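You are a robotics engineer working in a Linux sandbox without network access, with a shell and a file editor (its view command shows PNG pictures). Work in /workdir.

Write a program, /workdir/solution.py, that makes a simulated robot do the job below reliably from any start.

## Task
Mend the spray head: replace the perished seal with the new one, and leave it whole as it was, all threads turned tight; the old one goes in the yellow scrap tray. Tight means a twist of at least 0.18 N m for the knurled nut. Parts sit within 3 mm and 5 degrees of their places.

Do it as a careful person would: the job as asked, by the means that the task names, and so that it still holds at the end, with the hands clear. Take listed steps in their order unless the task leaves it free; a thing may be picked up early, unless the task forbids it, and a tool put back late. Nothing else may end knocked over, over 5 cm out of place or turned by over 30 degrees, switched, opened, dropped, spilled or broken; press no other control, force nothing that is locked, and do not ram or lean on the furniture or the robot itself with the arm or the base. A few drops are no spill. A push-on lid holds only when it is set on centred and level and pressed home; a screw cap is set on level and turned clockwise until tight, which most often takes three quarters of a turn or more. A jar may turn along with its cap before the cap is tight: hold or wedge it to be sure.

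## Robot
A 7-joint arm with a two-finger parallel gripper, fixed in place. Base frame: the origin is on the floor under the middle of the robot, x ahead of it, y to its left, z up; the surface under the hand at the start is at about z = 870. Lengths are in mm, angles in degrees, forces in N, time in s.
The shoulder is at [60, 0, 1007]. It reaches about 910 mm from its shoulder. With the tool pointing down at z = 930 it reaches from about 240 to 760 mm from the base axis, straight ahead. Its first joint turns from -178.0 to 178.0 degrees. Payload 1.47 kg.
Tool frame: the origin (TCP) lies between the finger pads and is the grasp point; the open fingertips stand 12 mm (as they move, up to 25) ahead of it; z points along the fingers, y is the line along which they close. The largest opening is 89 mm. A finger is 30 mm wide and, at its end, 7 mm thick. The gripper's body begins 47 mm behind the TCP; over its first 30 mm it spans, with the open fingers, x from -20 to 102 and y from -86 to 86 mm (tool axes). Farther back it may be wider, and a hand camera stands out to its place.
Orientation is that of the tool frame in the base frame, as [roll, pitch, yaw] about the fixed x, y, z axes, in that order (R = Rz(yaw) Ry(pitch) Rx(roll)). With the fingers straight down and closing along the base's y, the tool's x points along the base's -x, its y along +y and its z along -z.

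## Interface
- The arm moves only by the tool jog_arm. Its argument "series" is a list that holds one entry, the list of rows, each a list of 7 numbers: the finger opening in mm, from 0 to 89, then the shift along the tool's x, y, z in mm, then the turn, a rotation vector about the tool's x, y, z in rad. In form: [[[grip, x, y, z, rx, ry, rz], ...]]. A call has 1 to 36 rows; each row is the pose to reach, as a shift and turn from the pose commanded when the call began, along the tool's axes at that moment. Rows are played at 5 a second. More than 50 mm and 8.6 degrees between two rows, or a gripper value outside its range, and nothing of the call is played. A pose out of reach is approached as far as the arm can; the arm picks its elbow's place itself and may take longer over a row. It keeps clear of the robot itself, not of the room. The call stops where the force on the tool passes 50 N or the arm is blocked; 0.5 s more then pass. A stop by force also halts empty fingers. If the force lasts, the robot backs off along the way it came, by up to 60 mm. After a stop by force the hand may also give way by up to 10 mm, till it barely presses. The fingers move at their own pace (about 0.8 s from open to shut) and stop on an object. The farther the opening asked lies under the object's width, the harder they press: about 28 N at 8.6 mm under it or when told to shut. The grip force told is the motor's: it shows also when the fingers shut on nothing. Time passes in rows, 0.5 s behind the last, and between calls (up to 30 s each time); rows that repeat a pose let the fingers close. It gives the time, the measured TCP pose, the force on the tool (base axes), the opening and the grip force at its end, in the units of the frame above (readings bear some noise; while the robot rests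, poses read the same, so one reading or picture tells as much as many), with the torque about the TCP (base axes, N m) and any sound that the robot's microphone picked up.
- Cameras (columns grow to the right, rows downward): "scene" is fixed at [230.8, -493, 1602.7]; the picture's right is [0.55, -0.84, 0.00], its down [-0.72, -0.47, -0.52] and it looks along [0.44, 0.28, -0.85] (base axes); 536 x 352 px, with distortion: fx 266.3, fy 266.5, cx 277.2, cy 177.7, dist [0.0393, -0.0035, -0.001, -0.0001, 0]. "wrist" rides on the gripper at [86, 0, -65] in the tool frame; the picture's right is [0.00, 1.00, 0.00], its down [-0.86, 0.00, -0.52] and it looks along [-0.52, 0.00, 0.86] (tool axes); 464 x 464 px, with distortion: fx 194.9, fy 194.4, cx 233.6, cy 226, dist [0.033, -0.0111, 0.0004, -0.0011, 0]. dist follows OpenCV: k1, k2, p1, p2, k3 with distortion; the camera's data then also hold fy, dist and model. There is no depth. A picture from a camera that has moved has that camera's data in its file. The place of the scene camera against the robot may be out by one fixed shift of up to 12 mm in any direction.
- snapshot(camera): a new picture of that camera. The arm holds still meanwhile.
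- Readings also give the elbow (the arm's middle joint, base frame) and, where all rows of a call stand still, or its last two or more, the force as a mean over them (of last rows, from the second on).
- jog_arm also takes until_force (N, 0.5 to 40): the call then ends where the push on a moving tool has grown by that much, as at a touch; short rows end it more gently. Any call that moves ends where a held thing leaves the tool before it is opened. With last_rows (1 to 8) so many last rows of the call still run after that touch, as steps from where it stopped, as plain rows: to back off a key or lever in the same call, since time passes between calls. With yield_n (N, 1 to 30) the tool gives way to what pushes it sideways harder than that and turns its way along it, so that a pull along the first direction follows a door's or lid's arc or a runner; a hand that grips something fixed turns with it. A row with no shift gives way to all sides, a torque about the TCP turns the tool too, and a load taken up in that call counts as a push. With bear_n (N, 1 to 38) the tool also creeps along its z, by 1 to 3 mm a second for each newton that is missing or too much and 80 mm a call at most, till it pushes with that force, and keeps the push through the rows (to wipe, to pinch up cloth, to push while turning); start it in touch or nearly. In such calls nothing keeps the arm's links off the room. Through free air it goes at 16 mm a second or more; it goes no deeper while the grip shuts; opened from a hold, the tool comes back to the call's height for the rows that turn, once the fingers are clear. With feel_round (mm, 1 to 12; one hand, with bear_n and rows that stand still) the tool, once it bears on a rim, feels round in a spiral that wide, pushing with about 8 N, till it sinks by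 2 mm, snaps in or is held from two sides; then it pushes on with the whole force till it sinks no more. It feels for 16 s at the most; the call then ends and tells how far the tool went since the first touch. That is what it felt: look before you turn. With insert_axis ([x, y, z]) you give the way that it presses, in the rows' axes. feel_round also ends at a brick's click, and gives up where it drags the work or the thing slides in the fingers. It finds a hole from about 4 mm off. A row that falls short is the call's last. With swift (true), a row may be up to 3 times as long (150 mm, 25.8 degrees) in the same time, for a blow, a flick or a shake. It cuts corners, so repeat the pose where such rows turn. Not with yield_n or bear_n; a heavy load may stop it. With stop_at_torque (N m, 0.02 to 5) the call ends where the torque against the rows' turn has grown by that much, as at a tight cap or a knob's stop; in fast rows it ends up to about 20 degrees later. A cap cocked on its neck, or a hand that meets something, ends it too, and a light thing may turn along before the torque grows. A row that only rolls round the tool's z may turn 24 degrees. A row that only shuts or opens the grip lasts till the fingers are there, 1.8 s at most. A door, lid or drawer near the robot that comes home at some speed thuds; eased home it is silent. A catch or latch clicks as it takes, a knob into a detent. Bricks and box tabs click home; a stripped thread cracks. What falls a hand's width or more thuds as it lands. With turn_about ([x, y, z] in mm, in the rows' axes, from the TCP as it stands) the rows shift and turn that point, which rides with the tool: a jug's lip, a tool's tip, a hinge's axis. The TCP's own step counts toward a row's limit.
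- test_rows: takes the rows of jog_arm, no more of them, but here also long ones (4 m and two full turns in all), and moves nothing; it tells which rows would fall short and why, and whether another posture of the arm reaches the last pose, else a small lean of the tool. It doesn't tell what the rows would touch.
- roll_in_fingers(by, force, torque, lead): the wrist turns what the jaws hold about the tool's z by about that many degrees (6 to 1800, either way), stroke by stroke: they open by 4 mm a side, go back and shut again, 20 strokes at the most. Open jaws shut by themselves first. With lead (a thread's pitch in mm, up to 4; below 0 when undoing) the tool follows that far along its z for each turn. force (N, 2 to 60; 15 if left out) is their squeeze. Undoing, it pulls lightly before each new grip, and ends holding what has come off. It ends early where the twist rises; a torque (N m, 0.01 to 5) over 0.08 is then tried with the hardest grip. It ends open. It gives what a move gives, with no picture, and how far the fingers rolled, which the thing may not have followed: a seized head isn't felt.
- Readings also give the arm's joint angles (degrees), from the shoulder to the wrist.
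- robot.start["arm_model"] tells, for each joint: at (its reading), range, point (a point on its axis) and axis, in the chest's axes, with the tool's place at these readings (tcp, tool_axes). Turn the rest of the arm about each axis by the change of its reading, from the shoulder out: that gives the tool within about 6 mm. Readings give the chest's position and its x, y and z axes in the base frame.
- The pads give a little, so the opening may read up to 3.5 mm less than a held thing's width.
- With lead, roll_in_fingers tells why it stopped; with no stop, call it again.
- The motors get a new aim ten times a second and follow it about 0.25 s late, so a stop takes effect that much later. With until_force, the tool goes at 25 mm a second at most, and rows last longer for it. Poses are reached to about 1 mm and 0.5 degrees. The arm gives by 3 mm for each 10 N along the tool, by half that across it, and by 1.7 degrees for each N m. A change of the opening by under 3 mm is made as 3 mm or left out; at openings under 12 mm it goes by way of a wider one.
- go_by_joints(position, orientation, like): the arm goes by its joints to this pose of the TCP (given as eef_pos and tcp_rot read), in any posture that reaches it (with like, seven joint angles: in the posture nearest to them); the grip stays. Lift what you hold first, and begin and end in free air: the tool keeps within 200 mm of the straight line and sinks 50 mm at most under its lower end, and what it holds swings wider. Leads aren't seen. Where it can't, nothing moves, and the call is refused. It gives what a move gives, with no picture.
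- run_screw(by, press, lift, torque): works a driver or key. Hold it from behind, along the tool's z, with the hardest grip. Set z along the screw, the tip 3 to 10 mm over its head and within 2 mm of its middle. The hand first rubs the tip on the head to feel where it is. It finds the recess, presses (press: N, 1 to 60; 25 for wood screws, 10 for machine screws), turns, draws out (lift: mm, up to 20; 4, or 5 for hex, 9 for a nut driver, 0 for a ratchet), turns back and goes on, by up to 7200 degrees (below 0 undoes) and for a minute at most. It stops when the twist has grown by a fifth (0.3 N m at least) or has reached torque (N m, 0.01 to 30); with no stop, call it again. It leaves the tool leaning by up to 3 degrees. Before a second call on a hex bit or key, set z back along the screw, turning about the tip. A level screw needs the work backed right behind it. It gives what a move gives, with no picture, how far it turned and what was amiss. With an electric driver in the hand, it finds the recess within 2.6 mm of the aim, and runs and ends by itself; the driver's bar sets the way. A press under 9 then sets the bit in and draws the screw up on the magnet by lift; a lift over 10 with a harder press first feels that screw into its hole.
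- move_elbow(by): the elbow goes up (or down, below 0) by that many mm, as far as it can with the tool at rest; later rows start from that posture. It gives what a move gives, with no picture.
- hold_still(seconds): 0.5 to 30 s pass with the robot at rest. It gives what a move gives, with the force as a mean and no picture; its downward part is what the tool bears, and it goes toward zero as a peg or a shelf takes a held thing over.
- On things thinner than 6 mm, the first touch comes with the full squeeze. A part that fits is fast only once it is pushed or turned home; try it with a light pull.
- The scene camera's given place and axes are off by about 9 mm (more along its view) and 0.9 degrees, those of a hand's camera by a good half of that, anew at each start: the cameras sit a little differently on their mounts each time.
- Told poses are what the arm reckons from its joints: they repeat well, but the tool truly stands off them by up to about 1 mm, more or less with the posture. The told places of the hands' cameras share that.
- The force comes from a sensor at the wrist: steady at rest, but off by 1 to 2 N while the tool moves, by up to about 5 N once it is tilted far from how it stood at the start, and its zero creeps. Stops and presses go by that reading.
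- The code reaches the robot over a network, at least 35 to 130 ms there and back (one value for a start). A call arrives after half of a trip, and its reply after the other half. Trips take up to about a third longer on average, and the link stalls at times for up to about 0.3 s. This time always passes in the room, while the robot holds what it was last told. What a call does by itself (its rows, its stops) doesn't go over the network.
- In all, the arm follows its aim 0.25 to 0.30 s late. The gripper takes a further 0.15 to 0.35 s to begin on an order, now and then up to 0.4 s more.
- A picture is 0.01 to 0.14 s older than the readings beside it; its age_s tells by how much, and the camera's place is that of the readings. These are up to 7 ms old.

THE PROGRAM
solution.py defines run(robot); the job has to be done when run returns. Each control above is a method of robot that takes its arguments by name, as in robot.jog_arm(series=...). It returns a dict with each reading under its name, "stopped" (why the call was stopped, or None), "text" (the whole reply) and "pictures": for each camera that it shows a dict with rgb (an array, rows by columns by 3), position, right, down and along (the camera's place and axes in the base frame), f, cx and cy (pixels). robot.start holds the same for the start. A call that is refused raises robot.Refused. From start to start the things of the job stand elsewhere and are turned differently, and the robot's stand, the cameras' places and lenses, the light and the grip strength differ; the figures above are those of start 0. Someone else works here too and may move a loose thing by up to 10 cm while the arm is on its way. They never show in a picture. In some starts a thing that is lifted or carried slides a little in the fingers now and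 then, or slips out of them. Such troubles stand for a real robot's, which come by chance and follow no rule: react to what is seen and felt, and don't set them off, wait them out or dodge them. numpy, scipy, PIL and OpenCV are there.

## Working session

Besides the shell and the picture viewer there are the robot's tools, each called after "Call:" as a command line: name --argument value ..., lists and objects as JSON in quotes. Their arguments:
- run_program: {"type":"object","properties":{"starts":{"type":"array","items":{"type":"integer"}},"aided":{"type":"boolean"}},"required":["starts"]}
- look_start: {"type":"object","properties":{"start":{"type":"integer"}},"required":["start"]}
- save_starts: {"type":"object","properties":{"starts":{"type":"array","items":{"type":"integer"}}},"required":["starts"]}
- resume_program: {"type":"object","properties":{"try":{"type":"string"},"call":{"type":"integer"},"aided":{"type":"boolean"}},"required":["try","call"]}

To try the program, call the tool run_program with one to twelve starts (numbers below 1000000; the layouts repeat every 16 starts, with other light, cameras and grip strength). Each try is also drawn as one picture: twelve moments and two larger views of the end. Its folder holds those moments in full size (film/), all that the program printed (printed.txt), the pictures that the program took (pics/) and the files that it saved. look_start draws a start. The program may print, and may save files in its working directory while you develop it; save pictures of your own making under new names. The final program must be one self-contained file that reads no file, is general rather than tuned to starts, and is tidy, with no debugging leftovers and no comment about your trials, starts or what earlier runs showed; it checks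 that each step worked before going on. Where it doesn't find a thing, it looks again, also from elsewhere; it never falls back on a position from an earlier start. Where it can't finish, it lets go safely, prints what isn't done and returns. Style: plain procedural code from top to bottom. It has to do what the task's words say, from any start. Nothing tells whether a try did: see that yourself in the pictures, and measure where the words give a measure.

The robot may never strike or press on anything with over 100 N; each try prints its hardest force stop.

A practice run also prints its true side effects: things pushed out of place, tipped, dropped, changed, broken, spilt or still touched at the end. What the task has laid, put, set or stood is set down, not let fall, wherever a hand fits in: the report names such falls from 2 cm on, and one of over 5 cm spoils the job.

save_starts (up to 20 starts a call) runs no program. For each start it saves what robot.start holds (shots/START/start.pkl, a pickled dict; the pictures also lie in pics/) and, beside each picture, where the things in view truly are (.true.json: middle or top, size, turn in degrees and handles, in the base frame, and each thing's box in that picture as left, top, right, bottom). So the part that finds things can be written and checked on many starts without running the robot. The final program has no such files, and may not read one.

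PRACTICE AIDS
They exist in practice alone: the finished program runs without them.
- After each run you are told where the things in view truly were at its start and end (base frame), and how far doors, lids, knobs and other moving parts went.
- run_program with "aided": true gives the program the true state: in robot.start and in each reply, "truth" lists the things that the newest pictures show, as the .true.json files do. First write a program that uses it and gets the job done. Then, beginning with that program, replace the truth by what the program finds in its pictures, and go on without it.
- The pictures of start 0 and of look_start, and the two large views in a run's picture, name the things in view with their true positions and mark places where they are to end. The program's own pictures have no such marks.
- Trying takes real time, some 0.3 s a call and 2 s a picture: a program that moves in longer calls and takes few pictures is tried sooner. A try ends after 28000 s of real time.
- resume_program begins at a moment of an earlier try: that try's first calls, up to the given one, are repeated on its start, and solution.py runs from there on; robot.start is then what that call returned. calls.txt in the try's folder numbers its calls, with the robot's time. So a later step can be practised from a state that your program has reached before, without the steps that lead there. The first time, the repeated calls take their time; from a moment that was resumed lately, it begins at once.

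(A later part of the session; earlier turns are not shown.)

```bash
cd /workdir; cat dev2/a_head.py dev2/b_vision.py
```

```text
"""Mend the spray head: strip it, change its seal, build it up again and tighten the nut.

Lengths are in mm, angles in degrees. A stance is (heading, lean): the compass direction in
which the hand camera stands out, and how far the hand leans over toward that side.
"""
from itertools import combinations, product
from types import SimpleNamespace

import cv2
import numpy as np
from scipy.ndimage import gaussian_filter1d, map_coordinates
from scipy.optimize import least_squares
from scipy.spatial.transform import Rotation

UP = np.array([0.0, 0.0, 1.0])
SHOULDER = np.array([60.0, 0.0, 1007.0])

# Heights over the table.
BOARD, TRAY_FLOOR, PEG_SEAT, BASE_TOP, FLANGE, STUD_TOP, NUT_TOP = 8, 12, 17, 32, 70, 104, 107
THREAD = 6          # turns of the nut, at 1 mm each
TIGHT = 0.30        # N m

S = SimpleNamespace()   # what is known of the robot and the room


class Retry(Exception):
    """A step went wrong in a way that another go can mend."""


class GiveUp(Exception):
    """The job cannot be finished."""


# ---------------------------------------------------------------- the things of the job

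def circle(radius, count, depth=0.0, sign=1, at=(0.0, 0.0)):
    """Points of a round edge: x, y, normal, and the depth of the wall that hangs from it.

    A depth below 0 marks an edge that shows only where its wall is turned away.
    """
    a = np.arange(count) * 2 * np.pi / count
    c, s = np.cos(a), np.sin(a)
    return np.c_[at[0] + radius * c, at[1] + radius * s, sign * c, sign * s, np.full(count, depth)]


def dots(count, pitch_radius, radius, points):
    return np.vstack([circle(radius, points, at=p[:2]) for p in circle(pitch_radius, count)])


def oblong(length, width, depth, corner):
    sides = ((length, width, 1, 0), (length, width, -1, 0), (width, length, 0, 1), (width, length, 0, -1))
    return np.array([[nx * a / 2 - ny * t, ny * a / 2 + nx * t, nx, ny, depth] for a, b, nx, ny in sides
                     for t in np.linspace(corner - b / 2, b / 2 - corner, 20)])


def thing(colour, edges, height, radius, yaws=(0,), rounding=0.0, **more):
    return SimpleNamespace(colour=colour, edges=edges, height=height, radius=radius, yaws=yaws,
                           rounding=rounding, **more)


# seat: height of the part's foot on the head; entry: that height where it begins to slide on;
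# tips: height of the fingertips over its foot; squeeze: opening asked for to hold it.
SEAL = np.r_[circle(17, 40, 8), circle(8.9, 24, -1, sign=-1)]
THINGS = {
    'base': thing('red', oblong(100, 84, 24, 7), 24, 66, range(0, 180, 5), 3.0),
    'tray': thing('yellow', oblong(110, 75, 18, 12), 18, 67, range(0, 180, 5), 2.0),
    'nut': thing('dark', np.r_[circle(13.25, 40, 12), circle(3, 10)], 17, 13.3,
                 seat=90, entry=104, tips=6, squeeze=17),
    'ring': thing('blue', np.r_[circle(29.6, 48, 18), circle(20.55, 32, sign=-1)], 18, 29.6,
                  seat=76, entry=90, tips=7, squeeze=56),
    'plate': thing('dark', np.r_[dots(18, 17.45, 1.1, 4), circle(3.6, 10)], 20, 24.5, range(0, 20, 4),
                   seat=70, entry=86, tips=6, squeeze=44),
    'disc': thing('dark', np.r_[dots(8, 12.08, 3.2, 8), circle(3.4, 8)], 8, 19.5, range(0, 45, 5),
                  seat=78, entry=104, tips=1.5, squeeze=35),
    'old seal': thing('brown', SEAL, 8, 17, seat=70, entry=78, tips=1.5, squeeze=31),
    'new seal': thing('green', SEAL, 8, 17, seat=70, entry=78, tips=1.5, squeeze=31),
}
RING_WALL = SimpleNamespace(offset=21.9, width=14.8, open=22, squeeze=9, release=19.5, tips=13.5)


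# ---------------------------------------------------------------- geometry

def compass(angle):
    return np.array([np.cos(np.radians(angle)), np.sin(np.radians(angle)), 0.0])


def bearing(v):
    return np.degrees(np.arctan2(v[1], v[0]))


def turn(vector):
    return Rotation.from_rotvec(vector, degrees=True).as_matrix()


def at_height(p, z):
    return np.array([p[0], p[1], z], float)


def apart(p, q):
    return np.hypot(p[0] - q[0], p[1] - q[1])


def tool_axes(stance):
    return turn([0, 0, stance[0]]) @ turn([0, stance[1], 0]) @ np.diag([1.0, -1.0, -1.0])


def fingertip(gap):
    """How far the fingertips stand ahead of the TCP at this opening."""
    return np.sqrt(55 ** 2 - (gap / 2 - 9) ** 2) - 30.04


# ---------------------------------------------------------------- seeing

def look():
    """Takes a picture with the hand camera and sorts it into colour maps."""
    picture = S.robot.snapshot(camera='wrist')['pictures']['wrist']
    keep(picture)  #D
    rgb = np.asarray(picture['rgb'], np.float32)
    pixels = rgb.reshape(-1, 3)
    bright = pixels.max(1)
    grey = pixels[(bright > 40) & (bright < 235) & (pixels.min(1) > 0.65 * bright)]
    if len(grey):
        rgb = rgb / np.median(grey / grey.mean(1, keepdims=True), 0)
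    r, g, b = cv2.split(cv2.GaussianBlur(rgb, (0, 0), 0.6))
    level = np.maximum(np.maximum(r, g), b) + 20
    maps = {'red': r - np.maximum(g, b), 'green': g - np.maximum(r, b), 'blue': b - np.maximum(r, g),
            'yellow': np.minimum(r, g) - b, 'dark': -level,
            'brown': 200 * (r - np.maximum(g, b)) / level, 'level': level}
    view = SimpleNamespace(
        maps=maps, eye=np.array(picture['position'], float), dist=np.array(picture['dist'], float),
        axes=np.c_[picture['right'], picture['down'], picture['along']],
        lens=np.array([[picture['f'], 0, picture['cx']], [0, picture['fy'], picture['cy']], [0, 0, 1]]))
    view.rgb = picture['rgb']  #D
    maps['open'] = open_sight(view)
    return view


def camera(view, mount=None):
    """Place and axes of the camera, corrected by how it truly sits on its mount."""
    mount = S.mount if mount is None else mount
    return view.eye + view.axes @ mount[:3], view.axes @ turn(mount[3:])


def project(view, points, mount=None):
    eye, axes = camera(view, mount)
    q = (points - eye) @ axes
    x, y = np.moveaxis(q[..., :2] / np.maximum(q[..., 2:], 1), -1, 0)
    r2 = np.minimum(x * x + y * y, 3.5)
    k1, k2, p1, p2, k3 = view.dist
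    s = 1 + r2 * (k1 + r2 * (k2 + r2 * k3))
    bent = np.stack([x * s + 2 * p1 * x * y + p2 * (r2 + 2 * x * x),
                     y * s + 2 * p2 * x * y + p1 * (r2 + 2 * y * y)], -1)
    return bent * np.diag(view.lens)[:2] + view.lens[:2, 2]


def sight_line(view, pixel):
    eye, axes = camera(view)
    ray = axes @ np.r_[cv2.undistortPoints(np.array([[pixel]], float), view.lens, view.dist).ravel(), 1]
    return eye, ray / np.linalg.norm(ray)


def sample(view, name, pixels):
    mode = 'constant' if name == 'open' else 'nearest'
    return map_coordinates(view.maps[name], [pixels[..., 1], pixels[..., 0]], order=1, mode=mode)


def open_sight(view):
    """1 where the picture shows the room, 0 where it shows the hand itself."""
    place, axes = measured()
    y, z = S.reading['finger_gap'] / 2, fingertip(S.reading['finger_gap'])
    links = ((15, [(y - 0.5, z), (y + 8, z), (y - 0.5, z - 14), (y + 8, z - 14)]),
             (15, [(y - 0.5, z - 13), (y + 14, z - 13), (y - 0.5, z - 45), (y + 14, z - 45)]),
             (16, [(y, z - 42), (y + 21, z - 42), (17, -55), (y + 42, -55)]))
    mask = np.zeros(view.maps['level'].shape, np.float32)
    mask[3:int(0.8 * len(mask)), 3:-3] = 1
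    for side, (half, corners) in product((1, -1), links):
        points = np.array([[x, side * a, b] for x in (-half, half) for a, b in corners])
        cv2.fillConvexPoly(mask, cv2.convexHull(project(view, place + points @ axes.T).astype(np.int32)), 0)
    return mask


def outline(view, name, top, axes):
    """The edges of a thing that this view would show: points and tangents in the base frame."""
    shape = THINGS[name]
    flat = np.array([1, 1, 0])
    points, normals = shape.edges[:, :3] * flat, shape.edges[:, 2:] * flat
    eye = (camera(view)[0] - top) @ axes
    facing = ((eye - points) * normals).sum(1) > 0
    points[:, 2] -= facing * shape.edges[:, 4]
    tangents = np.cross(UP, normals)
    graze = np.cross(tangents, eye - points)
    graze /= np.linalg.norm(graze, axis=1, keepdims=True)
    points += shape.rounding * (graze - normals + np.where(facing, 1, -1)[:, None] * UP)
    sharp = ~(facing & (shape.edges[:, 4] < 0))
    return top + points[sharp] @ axes.T, tangents[sharp] @ axes.T


def plan(view, name, centre, half, step=1.0):
    """A colour map as seen from straight above, on the level square about centre."""
    x, y = np.meshgrid(np.arange(-half, half + 1) * step, np.arange(-half, half + 1) * step)
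    return sample(view, name, project(view, centre + np.stack([x, y, 0 * x], -1)))


def match(view, name, near, reach, yaws=None):
    """The best upright match of a thing's edges within reach of near: score, top, axes."""
    shape = THINGS[name]
    half = int(reach + shape.radius + 60)
    blur = 0.6 if shape.colour == 'dark' else 1.2
    gy, gx = np.gradient(cv2.GaussianBlur(plan(view, shape.colour, near, half), (0, 0), blur))
    weight = plan(view, 'open', near, half) / (np.hypot(gx, gy) + 0.025 * plan(view, 'level', near, half))
    gx, gy = gx * weight, gy * weight
    eye = camera(view)[0]
    cell = min(int(reach), 20)
    cells = np.arange(-int((reach - 1) // (2 * cell)), int((reach - 1) // (2 * cell)) + 1) * 2 * cell
    best = (-1.0, near, np.eye(3))
    for dx, dy, yaw in product(cells, cells, shape.yaws if yaws is None else yaws):
        centre, axes = near + [dx, dy, 0], turn([0, 0, yaw])
        points, tangents = outline(view, name, centre, axes)
        spots = (eye + (points - eye) * (near[2] - eye[2]) / (points[:, 2:] - eye[2]) - near)[:, :2]
        corners = np.clip(np.rint(spots).astype(int) + half - cell, 0, 2 * (half - cell))
        score = np.zeros((2 * cell + 1, 2 * cell + 1), np.float32)
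        for (i, j), (tx, ty, _) in zip(corners, tangents):
            window = np.s_[j:j + 2 * cell + 1, i:i + 2 * cell + 1]
            score += tx * gy[window] - ty * gx[window]
        j, i = np.unravel_index(score.argmax(), score.shape)
        if score[j, i] / len(points) > best[0]:
            best = (score[j, i] / len(points), centre + [i - cell, j - cell, 0], axes)
    return best


def find_edges(view, name, top, axes, reach):
    """Pairs the expected edge points with the sharpest edge within reach pixels across them."""
    points, tangents = outline(view, name, top, axes)
    pixels = project(view, points)
    along = project(view, points + tangents) - pixels
    across = np.c_[-along[:, 1], along[:, 0]] / np.linalg.norm(along, axis=1, keepdims=True)
    steps = np.arange(-reach - 1, reach + 1.01, 0.25)
    profile = sample(view, THINGS[name].colour, pixels[:, None] + steps[:, None] * across[:, None])
    fall = -4 * gaussian_filter1d(profile, 2.0, axis=1, order=1, mode='nearest')
    k = fall[:, 3:-3].argmax(1) + 3
    before, peak, after = (fall[np.arange(len(k)), k + d] for d in (-1, 0, 1))
    shift = steps[k] + 0.125 * (before - after) / np.minimum(before - 2 * peak + after, -1e-6)
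    shown = sample(view, 'open', pixels) > 0.99
    found = shown & (peak > np.maximum(before, after)) & (peak > 0.025 * sample(view, 'level', pixels))
    agree = (found & (abs(shift) < 0.8)).sum() / max(shown.sum(), len(shown) / 2)
    return points[found], (pixels + shift[:, None] * across)[found], across[found], agree


def refine(views, shapes, top, axes, rise=0.0, tilt=0.0, calibrate=False, reaches=(4, 2.5, 1.5, 1.5)):
    """Fits a rigid set of shapes (name, height over top) to the edges in the views.

    rise and tilt tell how far its height and lean may differ from those given; with calibrate the
    camera's mount is fitted along. Returns top, axes and the share of edges that agree.
    """
    spread = np.r_[50, 50, rise, tilt, tilt, 20, np.array([5, 5, 5, 0.6, 0.6, 0.6]) * calibrate]
    free = spread > 0
    total = np.r_[np.zeros(6), S.mount]

    def pair_up(reach):
        return [(view, *find_edges(view, name, top + over * axes[:, 2], axes, reach))
                for view in views for name, over in shapes]

    def misfit(values):
        change = np.zeros(12)
        change[free] = values
        errors = [((project(view, top + change[:3] + (points - top) @ turn(change[3:6]).T, S.mount + change[6:])
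                    - pixels) * across).sum(1) for view, points, pixels, across, _ in pairs]
        return np.concatenate(errors + [0.5 * (total + change)[free] / spread[free]])

    for reach in reaches:
        pairs = pair_up(reach)
        step = np.zeros(12)
        step[free] = least_squares(misfit, step[free], loss='soft_l1' if reach > 4 else 'cauchy',
                                   f_scale=max(0.4, reach / 5), max_nfev=12).x
        total += step
        top, axes, S.mount = top + step[:3], turn(step[3:6]) @ axes, S.mount + step[6:]
    return top, axes, min(pair[-1] for pair in pair_up(reaches[-1]))


def colour_patches(view, colour, z):
    """Where the larger patches of a colour would lie if they were at height z."""
    mask = (view.maps[colour] > 0.25 * view.maps['level']) & (view.maps['open'] > 0)
    count, _, stats, centres = cv2.connectedComponentsWithStats(mask.astype(np.uint8))
    places = []
    for i in sorted(range(1, count), key=lambda k: -stats[k, 4])[:6]:
        eye, ray = sight_line(view, centres[i])
        if stats[i, 4] > 25 and ray[2] < -0.2:
            places.append(eye + ray * (z - eye[2]) / ray[2])
    return places


def dark_discs(view):
    """Sight lines to round dark spots on a light ground, with their angular radius."""
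    grey = view.maps['level'] - 20
    ground = cv2.morphologyEx(grey, cv2.MORPH_CLOSE, np.ones((41, 41), np.uint8))
    depth = cv2.distanceTransform(cv2.resize(((grey < 0.42 * ground) & (ground > 50)).astype(np.uint8), None,
                                             fx=2, fy=2), cv2.DIST_L2, 5) / 2
    count, labels = cv2.connectedComponents((depth > 2.2).astype(np.uint8))
    discs = []
    for i in range(1, count):
        rows, columns = np.nonzero(labels == i)
        inner = depth[rows, columns]
        core = inner > 0.75 * inner.max()
        pixel = np.array([columns[core].mean(), rows[core].mean()]) / 2 - 0.25
        if len(rows) < 36 * inner.max() ** 2 and sample(view, 'open', pixel[None])[0] > 0.99:
            eye, ray = sight_line(view, pixel)
            discs.append((eye, ray, inner.max() / view.lens[0, 0] * (ray @ camera(view)[1][:, 2])))
    return discs


def find_cabinet(views):
    """The wall cabinet from its grid of knobs: the plane of their faces, their columns, the lowest row."""
    knobs = []
    for one, other in combinations([dark_discs(view) for view in views], 2):
        for (p, u, a), (q, v, b) in product(one, other):
            if u @ v < 0.99:
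                s, t = np.linalg.lstsq(np.c_[u, -v], q - p, rcond=None)[0]
                point = (p + s * u + q + t * v) / 2
                if (np.linalg.norm(p + s * u - point) < 3 and 8 < min(s * a, t * b) and max(s * a, t * b) < 17
                        and point[2] > S.table + 110 and apart(point, S.head) < 450):
                    knobs.append(point)
    knobs = np.array(knobs).reshape(-1, 3)
    best = np.zeros(0, bool)
    for p, q in combinations(knobs[::len(knobs) // 60 + 1], 2):
        if apart(p, q) > 100:
            near = abs((knobs - p) @ compass(bearing(q - p) + 90)) < 6
            best = near if near.sum() > best.sum() else best
    if best.sum() < 6:
        return None
    dbg.knobs = knobs, best  #D
    knobs = knobs[best]
    middle = at_height(knobs.mean(0), 0)
    out = np.r_[np.linalg.svd((knobs - middle)[:, :2])[2][1], 0]
    out *= np.sign((SHOULDER - middle) @ out)
    along = np.cross(UP, out)
    offsets = (knobs - middle) @ along
    pitches = np.arange(100.0, 300.0)
    waves = np.exp(2j * np.pi * offsets / pitches[:, None]).mean(1)
    k = abs(waves).argmax()
    return SimpleNamespace(out=out, along=along, pitch=pitches[k], lowest=np.percentile(knobs[:, 2], 8),
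                           knob=middle + along * np.angle(waves[k]) * pitches[k] / (2 * np.pi))
```

```bash
cd /workdir; cat dev2/c_move.py dev2/hook.py dev2/build.sh
```

```text
# ---------------------------------------------------------------- room for the hand

def mark(name, centre, z_top, half=(0, 0), radius=0, yaw=0, z_foot=0, wall=0):
    """Notes an obstacle: an upright box with round corners, hollow if it has a wall."""
    S.solids[name] = [centre[0], centre[1], yaw, *half, radius, z_foot, z_top, wall]


def distances(points, skip=()):
    """How far each point lies from the nearest obstacle."""
    rows = [row for name, row in S.solids.items() if name not in skip]
    if not rows:
        return np.full(len(points), 1000.0)
    x, y, yaw, half_x, half_y, radius, z_foot, z_top, wall = np.array(rows, float).T[:, :, None]
    offset = (points[:, 0] - x + 1j * (points[:, 1] - y)) * np.exp(-1j * np.radians(yaw))

    def beyond(a, b):
        return np.hypot(np.maximum(a, 0), np.maximum(b, 0)) + np.minimum(np.maximum(a, b), 0)

    flat = beyond(abs(offset.real) - half_x, abs(offset.imag) - half_y) - radius
    flat = np.where(wall > 0, abs(flat + wall / 2) - wall / 2, flat)
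    return beyond(flat, np.maximum(z_foot - points[:, 2], points[:, 2] - z_top)).min(0)


def hand_balls(gap):
    """The hand and wrist as balls (x, y, z, radius) in the tool frame."""
    y, z = gap / 2, fingertip(gap)
    balls = [(90, b, -68, 21) for b in (-28, 0, 28)] + [(55, 0, -90, 30)]
    balls += [(0, 0, c, 45) for c in range(-115, -320, -20)]
    for side in (1, -1):
        balls += [(a, side * (y + 3.5), z - 3.5, 3.5) for a in (-11.5, 0, 11.5)]
        balls += [(a, side * (y + 6), z - c, 6) for a in (-9, 9) for c in (14, 26, 38)]
        balls += [(0, side * (y + 22), c, 20) for c in (-45, -65, -85)]
    return np.array(balls, float)


def room(place, stance, gap, skip=(), load=False):
    """How far the hand, with its load if asked, is from touching anything or from its reach's end."""
    axes, balls = tool_axes(stance), hand_balls(gap)
    centres, radii = place + balls[:, :3] @ axes.T, balls[:, 3]
    floor = (centres[:, 2] - radii)[radii > 10].min() - S.table - 15
    if load and S.held:
        part = THINGS[S.held]
        rim = np.c_[circle(part.radius - 2, 10)[:, :2], np.full(10, 2 - part.height)]
        centres, radii = np.r_[centres, place + axes @ S.hold + rim], np.r_[radii, np.full(10, 2)]
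    wrist = place - 247 * axes[:, 2] - SHOULDER
    inward = axes[:, 2] * (wrist @ axes[:, 2]) - wrist
    stretch = 655 - np.linalg.norm(wrist + 76 * inward / np.linalg.norm(inward))
    return min((distances(centres, skip) - radii).min(), floor, stretch, apart(place, SHOULDER) - 215)


def headings(place):
    """The headings that the wrist can take at this place, clear of its end stop."""
    return bearing(place - SHOULDER) + 360 - S.side * np.arange(166.0, 20.0, -4.0)


def choose_stances(*tasks):
    """One lean, and a heading for each task, that leave the hand the most room.

    A task is (a function that gives its TCP places for a stance, opening, obstacles to skip).
    """
    best = (np.inf, None, 0)
    for lean in range(0, 36, 3):
        total, stances, least = 0.5 * lean, [], np.inf
        for places, gap, skip in tasks:
            options = []
            for heading in headings(places((0, 0))[0]):
                free = min(room(p, (heading, lean), gap, skip) for p in places((heading, lean)))
                astray = abs((heading - bearing(S.out) + 180) % 360 - 180)
                options.append((0.4 * max(10 - free, 0) ** 2 + 0.03 * astray, heading, free))
            cost, heading, free = min(options)
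            total, least = total + cost, min(least, free)
            stances.append((heading, lean))
        best = min(best, (total, stances, least), key=lambda option: option[0])
        if best[0] < 0.5 * (lean + 3):
            break
    note('stances', np.round(best[1]).tolist(), 'room', best[2])  #D
    if best[2] < 0:
        raise GiveUp('there is no room for the hand')
    return best[1]


def widest_swing(places, gap):
    """The widest free range of headings at the head, with as little lean as will do: low, high, lean."""
    best = (0, 0, 0)
    for lean in range(0, 21, 5):
        run = []
        for heading in headings(S.head):
            free = min(room(p, (heading, lean), gap, ('stack',)) for p in places((heading, lean)))
            run = (run + [heading])[-31:] if free > 7 else []
            if run and abs(run[-1] - run[0]) > best[1] - best[0]:
                best = (min(run), max(run), lean)
        if best[1] - best[0] >= 28:
            break
    return best


# ---------------------------------------------------------------- moving

def measured():
    reading = S.reading
    return np.array(reading['eef_pos'], float), Rotation.from_euler('xyz', reading['tcp_rot'], True).as_matrix()


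def stance_now():
    """The stance that the arm was last told, its heading wound as the wrist is."""
    heading = bearing(S.axes[:, 1]) + 90
    wound = bearing(S.place - SHOULDER) + 360 - S.reading['joint angles'][6]
    return np.array([heading + 360 * round((wound - heading) / 360), -np.degrees(np.arcsin(S.axes[2, 0]))])


def jog(steps, **options):
    """Plays steps (opening, TCP place, tool axes); tells whether something stopped them."""
    def relative(place, axes):
        return np.r_[S.axes.T @ (place - S.place), Rotation.from_matrix(S.axes.T @ axes).as_rotvec()]

    moves = np.array([relative(place, axes) for _, place, axes in steps])
    rows = [[float(step[0]), *map(float, move)] for step, move in zip(steps, moves)]
    S.reading = S.robot.jog_arm(series=[rows], **options)
    reached, told = relative(*measured()), moves[-1]
    stopped = bool(S.reading['stopped'])
    if stopped:
        path = np.vstack([np.linspace(a, b, 40) for a, b in zip(np.r_[np.zeros((1, 6)), moves], moves)])
        told = path[np.linalg.norm((path - reached) * [1, 1, 1, 100, 100, 100], axis=1).argmin()]
    trace(rows, options, reached - told)  #D
    if np.linalg.norm(S.reading['ft_force']) < 1.5:
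        told = told + 0.3 * (reached - told)
    S.place, S.axes = S.place + S.axes @ told[:3], S.axes @ Rotation.from_rotvec(told[3:]).as_matrix()
    S.gap = steps[-1][0]
    if S.held and not gripping():
        name, S.held = S.held, None
        S.tops[name] = at_height(S.place, S.table + THINGS[name].height)
        S.lost.add(name)
        raise Retry(f'the {name} slipped out of the fingers')
    return stopped


def gripping():
    return S.reading['finger_gap'] > S.gap + 1 and 'left' not in str(S.reading['stopped'])


def glide(place, stance=None, gap=None, pace=35.0, **options):
    """Moves straight, pace mm a row; tells whether something stopped the move."""
    start, first = S.place, stance_now()
    S.stance = np.array(S.stance if stance is None else stance, float)
    gap = S.gap if gap is None else gap
    count = int(max(np.linalg.norm(place - start) / pace, np.linalg.norm(S.stance - first) / 7.5)) + 1
    steps = [(gap, start + (place - start) * k / count, tool_axes(first + (S.stance - first) * k / count))
             for k in range(1, count + 1)]
    return any(jog(steps[k:k + 22], **options) for k in range(0, count, 22))


def set_gap(gap):
    jog([(gap, S.place, S.axes)])


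def travel(place, stance, gap=None):
    """Goes to a pose through free air: straight if there is room, else higher and farther out."""
    gap = S.gap if gap is None else gap
    start, first, wide = S.place, stance_now(), max(gap, S.gap)
    stance = np.array(stance, float)
    high = max(start[2], place[2], S.table + NUT_TOP + 45)
    routes = [[(place, stance)]]
    for near, far in sorted(product((0, 30, 70), repeat=2), key=sum):
        routes.append([(at_height(start + near * S.out, high), first),
                       (at_height(place + far * S.out, high), stance), (place, stance)])

    def least_room(route):
        legs = zip([(start, first)] + route, route)
        return min(room(p + (q - p) * t, a + (b - a) * t, wide, load=True) for (p, a), (q, b) in legs
                   for t in np.linspace(0, 1, int(np.linalg.norm(q - p) / 12 + np.linalg.norm(b - a) / 8) + 2))

    needed = min(10, room(start, first, wide, load=True), room(place, stance, wide, load=True)) - 0.7
    route = next((r for r in routes if least_room(r) > needed), None) or max(routes, key=least_room)
    note('travel', routes.index(route) if route is routes[0] else len(route), 'needed', needed, 'has', least_room(route))  #D
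    for k, (point, pose) in enumerate(route):
        if k == len(route) - 1 or np.linalg.norm(point - S.place) + np.linalg.norm(pose - S.stance) > 1:
            if glide(point, pose, gap):
                raise Retry('the hand met something on its way')


def rise(height):
    """Draws the hand back from the work: up, and outward if it leans."""
    glide(S.place + height * UP, pace=12)



# ---- dev only
import pickle as _pk, traceback as _tb, time as _tm
np.set_printoptions(suppress=True, precision=2, linewidth=220)
dbg = SimpleNamespace(n=0, calls=0, log=None, truth=None, seen={})
def note(*a):
    print(*[round(float(x), 2) if isinstance(x, (float, np.floating)) else x for x in a], file=dbg.log, flush=True)
def keep(picture):
    dbg.n += 1; dbg.calls += 1
    d = dict(picture); d.update(eef_pos=S.reading['eef_pos'], tcp_rot=S.reading['tcp_rot'], gap=S.reading['finger_gap'], mount=S.mount, table=S.table, truth=dbg.truth)
    _pk.dump(d, open(f'x_{dbg.n}.pkl', 'wb')); note(f'#{dbg.calls} pic', dbg.n)
    for t in dbg.truth or []:
        if t['name'] in ('spray head','knurled nut','guard ring','spray plate','swirl disc','perished seal','new seal','scrap tray','repair board','steel parts dish'):
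            k = (*t['centre'], t['yaw'], t['tilt']); o = dbg.seen.get(t['name'])
            if o is None or max(abs(a - b) for a, b in zip(k, o)) > 1.5: note('      TRUE', t['name'], k); dbg.seen[t['name']] = k
_STD = ('t','eef_pos','tcp_rot','ft_force','wrist_torque','finger_gap','grip_force','stopped','text','pictures','truth','joint angles','elbow','chest position','chest axes','mean force',"joints allow a turn about the tool's z of")
def trace(rows, options, err):
    r = S.reading; dbg.calls += 1
    note(f'  #{dbg.calls}', r['t'], len(rows), 'g%.0f' % rows[-1][0], ''.join(f'{k[0]}{v}' for k, v in options.items()), r['eef_pos'], 'e', (S.axes @ err[:3]).round(1), np.degrees(err[3:]).round(1), 'F', r['ft_force'], 'T', r['wrist_torque'][2], 'g', r['finger_gap'], r['grip_force'], 'J7', r['joint angles'][6], 'ez', round(r['elbow'][2]), (r['stopped'] or '')[:70], {k: v for k, v in r.items() if k not in _STD and not k.startswith('stopped in')} or '')
class _Spy:
    def __init__(s, r): s.r = r
    def __getattr__(s, k): return getattr(s.r, k)
    def snapshot(s, **k):
        r = s.r.snapshot(**k); dbg.truth = r.get('truth'); return r
_run = run
def run(robot):
    dbg.log = open('log.txt', 'w'); t0 = _tm.time()
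    try:
        _run(_Spy(robot))
    except Exception:
        note(_tb.format_exc()); print(_tb.format_exc()[-700:])
    print('t', S.reading['t'], 'real', round(_tm.time() - t0), 'cpu', round(_tm.process_time()))
_print = print
def print(*a, **k):
    _print(*a, **k)
    if 'file' not in k and dbg.log: _print('>>>', *a, file=dbg.log, flush=True)
#!/bin/bash
cd /workdir/dev2
if [ "$1" = final ]; then cat a_head.py b_vision.py c_move.py d_task.py | grep -v '#D$' > ../solution.py
else cat a_head.py b_vision.py c_move.py d_task.py hook.py $2 > ../solution.py; fi
python3 -m py_compile ../solution.py && wc -l ../solution.py
```

```bash
cd /workdir; cat dev2/d_task.py | head -420
```

```text
# ---------------------------------------------------------------- finding things

def note_head(top, axes):
    S.head, S.head_axes = at_height(top, S.table), axes
    mark('base', top, S.table + BASE_TOP, (50, 42), yaw=bearing(axes[:, 0]))
    mark('lever', top, S.table + 55, radius=52)
    mark('stack', top, S.table + (NUT_TOP if 'nut' in S.stack else STUD_TOP), radius=30)
    for name in S.stack:
        S.tops[name] = seated(name)


def note_tray(top, axes):
    S.tray = top
    mark('tray', top, top[2], (47, 29.5), 8, bearing(axes[:, 0]), wall=4.5)


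def note_part(name, top):
    S.tops[name] = top
    mark(name, top, top[2], radius=THINGS[name].radius)


def seated(name):
    """The middle of a part's top when it sits on the head."""
    return S.head + (THINGS[name].seat + THINGS[name].height) * UP


def spot(view, name, height, least):
    """A coloured thing anywhere in the view, height over the table: top and axes, or None."""
    found = []
    for near in colour_patches(view, THINGS[name].colour, S.table + height):
        if apart(near, SHOULDER) < 900:
            score, top, axes = match(view, name, near, 40 if THINGS[name].radius > 30 else 15)
            if name == 'base' and 'ring' in S.stack:
                score = min(score, match(view, 'ring', top + 62 * UP, 8)[0] + 0.05)
            found.append((score, top, axes))
    score, top, axes = max(found, key=lambda f: f[0], default=(0, None, None))
    note('spot', name, score, top)  #D
    return refine([view], [(name, 0)], top, axes)[:2] if score > least else None


def overview(azimuth, radius=290, height=300):
    """A picture of the bench from well back, the hand at this azimuth from the shoulder."""
    if S.place[2] < S.table + height - 20:
        glide(at_height(S.place + 80 * S.out * (S.cabinet is not None), S.table + height))
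    place = at_height(SHOULDER + radius * compass(azimuth), S.table + height)
    if glide(place, (azimuth + 360 - 158 * S.side, 30)):
        raise GiveUp('the hand met something while looking round')
    return look()


def survey():
    """Finds the head, the new seal, the tray and the cabinet from afar."""
    views, found = [], {}
    wanted = {'base': (BASE_TOP, 0.38), 'new seal': (PEG_SEAT + 8, 0.42), 'tray': (BOARD + 18, 0.5)}

    def take(azimuth, **how):
        views.append(overview(azimuth, **how))
        for name, (height, least) in wanted.items():
            seen = spot(views[-1], name, height, least)
            if seen:
                found[name] = seen

    for azimuth in (-20, 20, -60, 60, -100, 100):
        take(azimuth)
        if 'base' in found:
            break
    else:
        raise GiveUp('the spray head was not found')
    middle = bearing(found['base'][0] - SHOULDER)
    take(middle + 22)
    take(middle - 26)
    take(middle, radius=330, height=320)
    for aside in (-45, 45, -10, 10):
        if len(found) < len(wanted):
            take(middle + aside, radius=310 - aside / 2)
    if len(found) < len(wanted):
        raise GiveUp(f'not found: {", ".join(sorted(set(wanted) - set(found)))}')
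    note_head(*found['base'])
    note_tray(*found['tray'])
    note_part('new seal', found['new seal'][0])
    S.peg, S.overviews = S.tops['new seal'], views
    map_bench(views)


def map_bench(views):
    """Notes the cabinet over the bench, and closes off what lies beyond the board's far end."""
    cabinet = S.cabinet = find_cabinet(views) or S.cabinet
    S.out = cabinet.out if cabinet else compass(bearing(SHOULDER - S.head))
    along = np.cross(UP, S.out)
    along *= np.sign((S.head - S.peg) @ along)
    mark('beyond', S.peg + 500 * along, S.table + 270, (200, 200), yaw=bearing(along))
    if cabinet:
        nearest = round((S.head - cabinet.knob) @ cabinet.along / cabinet.pitch)
        mark('cabinet', cabinet.knob - 225 * S.out, 2000, (200, 900), yaw=bearing(S.out), z_foot=cabinet.lowest - 36)
        for k in range(-3, 4):
            mark(f'knobs {k}', cabinet.knob + (nearest + k) * cabinet.pitch * cabinet.along - 13 * S.out, 2000,
                 (13, 13), yaw=bearing(S.out), z_foot=cabinet.lowest - 13)
        note('cabinet', bearing(S.out), cabinet.pitch, cabinet.lowest, 'head n', (S.head - cabinet.knob) @ S.out, 'seal n', (S.peg - cabinet.knob) @ S.out, len(dbg.knobs[0]), dbg.knobs[1].sum())  #D


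def over_head(stance, gap, clear=10):
    """The TCP place that puts the fingertips just over the head's top."""
    return S.head + (NUT_TOP + clear + 15 * np.sin(np.radians(stance[1]))) * UP - tool_axes(stance)[:, 2] * fingertip(gap)


def pick_side():
    """Winds the wrist to that side of its end stop on which the camera can face away from the cabinet."""
    azimuth = bearing(S.head - SHOULDER)
    skew = (bearing(S.out) - bearing((S.head + S.peg) / 2 - SHOULDER)) % 360 - 180
    if skew * S.side < -6:
        place = at_height(SHOULDER + 290 * compass(azimuth), S.table + 300)
        glide(place, (azimuth + 360 - 150 * S.side, 0), 44)
        S.side = -S.side
        if glide(place, (azimuth + 360 - 150 * S.side, 0)):
            raise GiveUp('the hand met something while turning round')


def touch_nut():
    """The height of the nut's top, felt with the shut fingers."""
    stance, = choose_stances((lambda s: [over_head(s, 0), over_head(s, 0, 0)], 44, ('stack',)))
    corner = np.array([15.0 * (stance[1] > 0), 0, fingertip(0)])
    aside = 8 * compass(stance[0]) * (stance[1] > 0)
    place = S.head + NUT_TOP * UP - tool_axes(stance) @ corner + aside
    travel(place + 10 * UP, stance, 0)
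    if not glide(place + 4 * UP, pace=2, until_force=3) and not glide(place - 8 * UP, pace=0.8, until_force=3):
        raise Retry('the nut was not felt')
    place, axes = measured()
    height = (place + axes @ corner)[2]
    glide(S.place + 10 * UP)
    return height


def calibrate():
    """Learns how the camera sits on the hand, and the head's exact place and height."""
    shapes = [('base', 0), ('ring', 62)]

    def fit_head(views, rise, reaches):
        top, axes, agree = refine(views, shapes, S.head + BASE_TOP * UP, S.head_axes, rise, calibrate=True,
                                  reaches=reaches)
        note('calibrate', len(views), top, agree, S.mount)  #D
        note_head(top, axes)
        return agree

    def view_from(back, height, lean):
        heading = min(headings(S.head), key=lambda h: abs((h - bearing(S.out) + 180) % 360 - 180))
        travel(S.head + back * S.out + height * UP, (heading, lean), 60)
        return look()

    views = [view_from(130, 170, 30)]
    seen = spot(views[0], 'base', BASE_TOP, 0.38)
    if not seen:
        survey()
        raise Retry('the spray head has moved')
    note_head(*seen)
    views.append(view_from(65, 155, 5))
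    note_head(*match(views[1], 'base', S.head + BASE_TOP * UP, 20)[1:])
    if fit_head(views, 3, (14, 10, 6, 4, 3, 2)) < 0.4:
        S.mount = np.zeros(6)
        raise Retry('the spray head has moved')
    map_bench(S.overviews + views[:1])
    low, high, lean = widest_swing(lambda s: [over_head(s, 44)], 44)
    if high - low < 12:
        raise GiveUp('there is no room for the hand over the spray head')
    for heading in np.linspace(low, high, 3)[::S.side]:
        travel(over_head((heading, lean), 44), (heading, lean), 44)
        views += [look()] * 2
    if fit_head(views, 3, (9, 6, 4, 2, 2)) < 0.5:
        S.mount = np.zeros(6)
        raise Retry('the spray head has moved')
    S.table = touch_nut() - NUT_TOP
    note_head(S.head, S.head_axes)
    fit_head(views, 0, (3, 2, 1.5))
    map_bench(S.overviews + views[:1])
    for name, height in (('new seal', PEG_SEAT + 8), ('tray', BOARD + 18)):
        seen = spot(views[0], name, height, 0.42)
        if seen and name == 'tray':
            note_tray(*seen)
        elif seen:
            note_part(name, seen[0])


def see_head(view):
    """Updates the head's place from its red base; False if it is not where it was."""
    yaw = bearing(S.head_axes[:, 0])
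    score, top, axes = match(view, 'base', S.head + BASE_TOP * UP, 12, yaw + np.arange(-12, 13, 3))
    top, axes, agree = refine([view], [('base', 0)], top, axes, reaches=(3, 2, 1.5))
    note('head', score, agree, top - S.head, bearing(axes[:, 0]) - yaw)  #D
    if score < 0.33 or agree < 0.4:
        return False
    note_head(top, axes)
    return True


def vantage_points(near):
    """Moves the camera to one place after another over the bench, the nearest first; yields the views."""
    along = np.cross(UP, S.out)
    middle = (S.head + S.peg) / 2
    points = [near + 40 * S.out] + sorted((middle + a * along + b * S.out for a in (-130, 0, 130)
                                           for b in (50, 150, 250)), key=lambda p: apart(p, near))
    for point in points:
        place = at_height(point, S.table + NUT_TOP + 55)
        options = [(room(place, (h, 8), 70 if not S.held else S.gap), h) for h in headings(place)[:16]]
        free, heading = max(options, key=lambda option: min(option[0], 15))
        if free > 5:
            travel(place, (heading, 8), None if S.held else 70)
            yield look(), at_height(place + 10 * compass(heading), S.table)


def find_head():
    for view, _ in vantage_points(S.head + 40 * S.out):
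        for height in (BASE_TOP, BASE_TOP - BOARD):
            seen = spot(view, 'base', height, 0.38)
            if seen:
                return note_head(*seen)
    raise GiveUp('the spray head is lost')


def find_tray():
    for view, _ in vantage_points(S.tray + 30 * S.out):
        seen = spot(view, 'tray', BOARD + 18, 0.45)
        if seen:
            return note_tray(*refine([view], [('tray', 0)], *seen, rise=4)[:2])
    raise GiveUp('the scrap tray is lost')


def see_part(view, name, near, reach):
    """The middle of a part's top, within reach of near and at its height, or None."""
    score, top, axes = match(view, name, near, reach)
    top, axes, agree = refine([view], [(name, 0)], top, axes, reaches=(2, 1.5, 1.5))
    note('part', name, score, agree, top - near)  #D
    return top if score > 0.4 and agree > (0.25 if name == 'old seal' else 0.55) else None


def find_part(name):
    """Searches the bench for a part that is not where it was left."""
    S.solids.pop(name, None)
    for view, middle in vantage_points(S.tops[name]):
        for foot in (0, BOARD, PEG_SEAT, BASE_TOP):
            top = see_part(view, name, middle + (foot + THINGS[name].height) * UP, 100)
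            if top is not None:
                S.lost.discard(name)
                return note_part(name, top)
    raise GiveUp(f'the {name} is lost')


# ---------------------------------------------------------------- handling parts

def grip_of(name):
    """How a part is taken where it lies now. The ring is soft off the head, so there it is taken by its wall."""
    part = THINGS[name]
    if name == 'ring' and name not in S.stack:
        return RING_WALL
    width = 2 * part.radius
    return SimpleNamespace(offset=0, width=width, open=width + 11, squeeze=part.squeeze, release=width + 8,
                           tips=part.tips)


def grip_place(name, top, stance, grip):
    """The TCP place for holding a part whose top is at top; a leaning finger grips near its low corner."""
    shift = min(stance[1], 6)
    tips = grip.tips + max((15 - shift) * np.sin(np.radians(stance[1])) - 0.7, 0)
    return (top + (tips - THINGS[name].height) * UP
            - tool_axes(stance) @ [shift, -grip.offset, fingertip(grip.width)])


def headroom(name, top, on_head):
    """How far a part has to be lifted from there to be carried off."""
    foot = top[2] - THINGS[name].height - S.table
    return max((STUD_TOP + 6 if on_head else BOARD + 24) - foot, 12)


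def task_at(name, top, grip, on_head):
    def places(stance):
        low = grip_place(name, top, stance, grip)
        return [low, low + headroom(name, top, on_head) * UP]

    return places, grip.open, ('stack', 'lever', name) if on_head else (name,)


def nut_places(stance):
    low = grip_place('nut', seated('nut'), stance, grip_of('nut'))
    return [low, low + THREAD * UP]


def held_top():
    place, axes = measured()
    return place + axes @ S.hold


def carry_place(top):
    """The TCP place that brings the top of the held part to top."""
    return top - tool_axes(S.stance) @ S.hold


def pick(name, target):
    """Looks at a part from close by, grips it and lifts it. Returns the stance for the task that target gives."""
    if name in S.lost:
        find_part(name)
    grip, on_head = grip_of(name), name in S.stack
    for _ in range(5):
        top = S.tops[name]
        here = task_at(name, top, grip, on_head)
        stance, next_stance = choose_stances(here, target(name, grip))
        hover = here[0](stance)[1]
        travel(hover + 4 * UP * (name == 'nut' and on_head), stance, grip.open)
        view = look()
        if on_head:
            if not see_head(view):
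                find_head()
                continue
        else:
            seen = see_part(view, name, top, 20)
            if seen is None:
                find_part(name)
                continue
            note_part(name, seen)
        if apart(top, S.tops[name]) < 5:
            break
    else:
        raise Retry(f'the {name} does not stay in its place')
    top = S.tops[name]
    low = grip_place(name, top, stance, grip)
    if apart(low, S.place) > 1:
        glide(at_height(low, S.place[2]))
    if glide(low, pace=4, until_force=4):
        rise(hover[2] - S.place[2])
        raise Retry(f'the fingers met something at the {name}')
    set_gap(grip.squeeze)
    if not grip.width - 2.5 < S.reading['finger_gap'] < grip.width + 2 or not gripping():
        set_gap(grip.open)
        rise(hover[2] - S.place[2])
        raise Retry(f'the {name} was not caught')
    place, axes = measured()
    S.held, S.grip, S.hold = name, grip, axes.T @ (top - place)
    S.hold[1] = -grip.offset
    S.stack.discard(name)
    S.solids.pop(name, None)
    if glide(at_height(S.place, hover[2]), pace=4.5, until_force=5):
        glide(low, pace=3)
        let_go()
        if on_head:
            S.stack.add(name)
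        raise Retry(f'the {name} does not come away')
    note_head(S.head, S.head_axes)
    return next_stance


def let_go(gap=None):
    name, top = S.held, held_top()
    S.held = None
    set_gap(gap or S.grip.release)
    return name, top


def see_held(view):
    """Measures how the part lies in the fingers."""
    name, near = S.held, held_top()
    score, top, axes = match(view, name, near, 8)
    top, axes, agree = refine([view], [(name, 0)], top, axes, reaches=(2, 1.5, 1.5))
    free, leaning, free_agree = refine([view], [(name, 0)], top, axes, 3, 5, reaches=(2, 1.5, 1.5))
    place, hand = measured()
    note('held', name, score, agree, hand.T @ (top - near), 'free', free_agree, hand.T @ (free - near), np.degrees(hand.T @ leaning[:, 2])[:2])  #D
    if score > 0.3 and agree > 0.45 and name != 'old seal':
        S.hold = hand.T @ (top - place)


def lower_onto(top, slack=4):
    """Lowers the held part toward top until it touches; returns how far above top it ended."""
    gentle = 0.7 if 'seal' in S.held else 1.0
    goal = carry_place(top)
    if S.place[2] - goal[2] < 5 or not glide(goal + 3 * UP, pace=4, until_force=3):
        glide(goal - slack * UP, pace=gentle, until_force=3)
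    return held_top()[2] - top[2]


def free_spot(name):
    """The top of a part as it would stand on the best bare spot of the bench before the board."""
    along = np.cross(UP, S.out)
    middle = at_height((S.head + S.peg) / 2, S.table)
    middle += S.out * ((S.peg - middle) @ S.out)
    points = np.array([middle + a * along + b * S.out for a in range(-200, 201, 20) for b in (160, 180, 200, 220, 240)])
    options = []
    for point, clear in zip(points, distances(points + 2 * UP)):
        if clear > 58 and apart(point, SHOULDER) > 270:
            options.append((apart(point, S.head) + 2000 * max(clutter(point) - 0.02, 0), tuple(point)))
    if not options:
        raise GiveUp(f'there is no free spot for the {name}')
    return np.array(min(options)[1]) + THINGS[name].height * UP


def clutter(point):
    """The sharpest edge about this point of the bench, as the overview that shows the least has it."""
    key = tuple(np.round(point[:2] / 10))
    if key not in S.clutter:
        sharpest = []
        for view in S.overviews:
            if plan(view, 'open', point, 18, 2.5).min() > 0:
                shade = cv2.GaussianBlur(np.log(plan(view, 'level', point, 18, 2.5)), (0, 0), 1)
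                sharpest.append(np.hypot(*np.gradient(shade)).max())
        S.clutter[key] = min(sharpest, default=0.05)
    return S.clutter[key]


def at_spot(name, grip):
    return task_at(name, free_spot(name), grip, False)


def at_tray(name, grip):
    places, _, skip = task_at(name, S.tray - 6 * UP, grip, False)
    return places, 37.5, skip


def at_head(name, grip):
    return task_at(name, seated(name), grip, True)


def park(stance):
    """Stands the held part on the bench."""
    name = S.held
```

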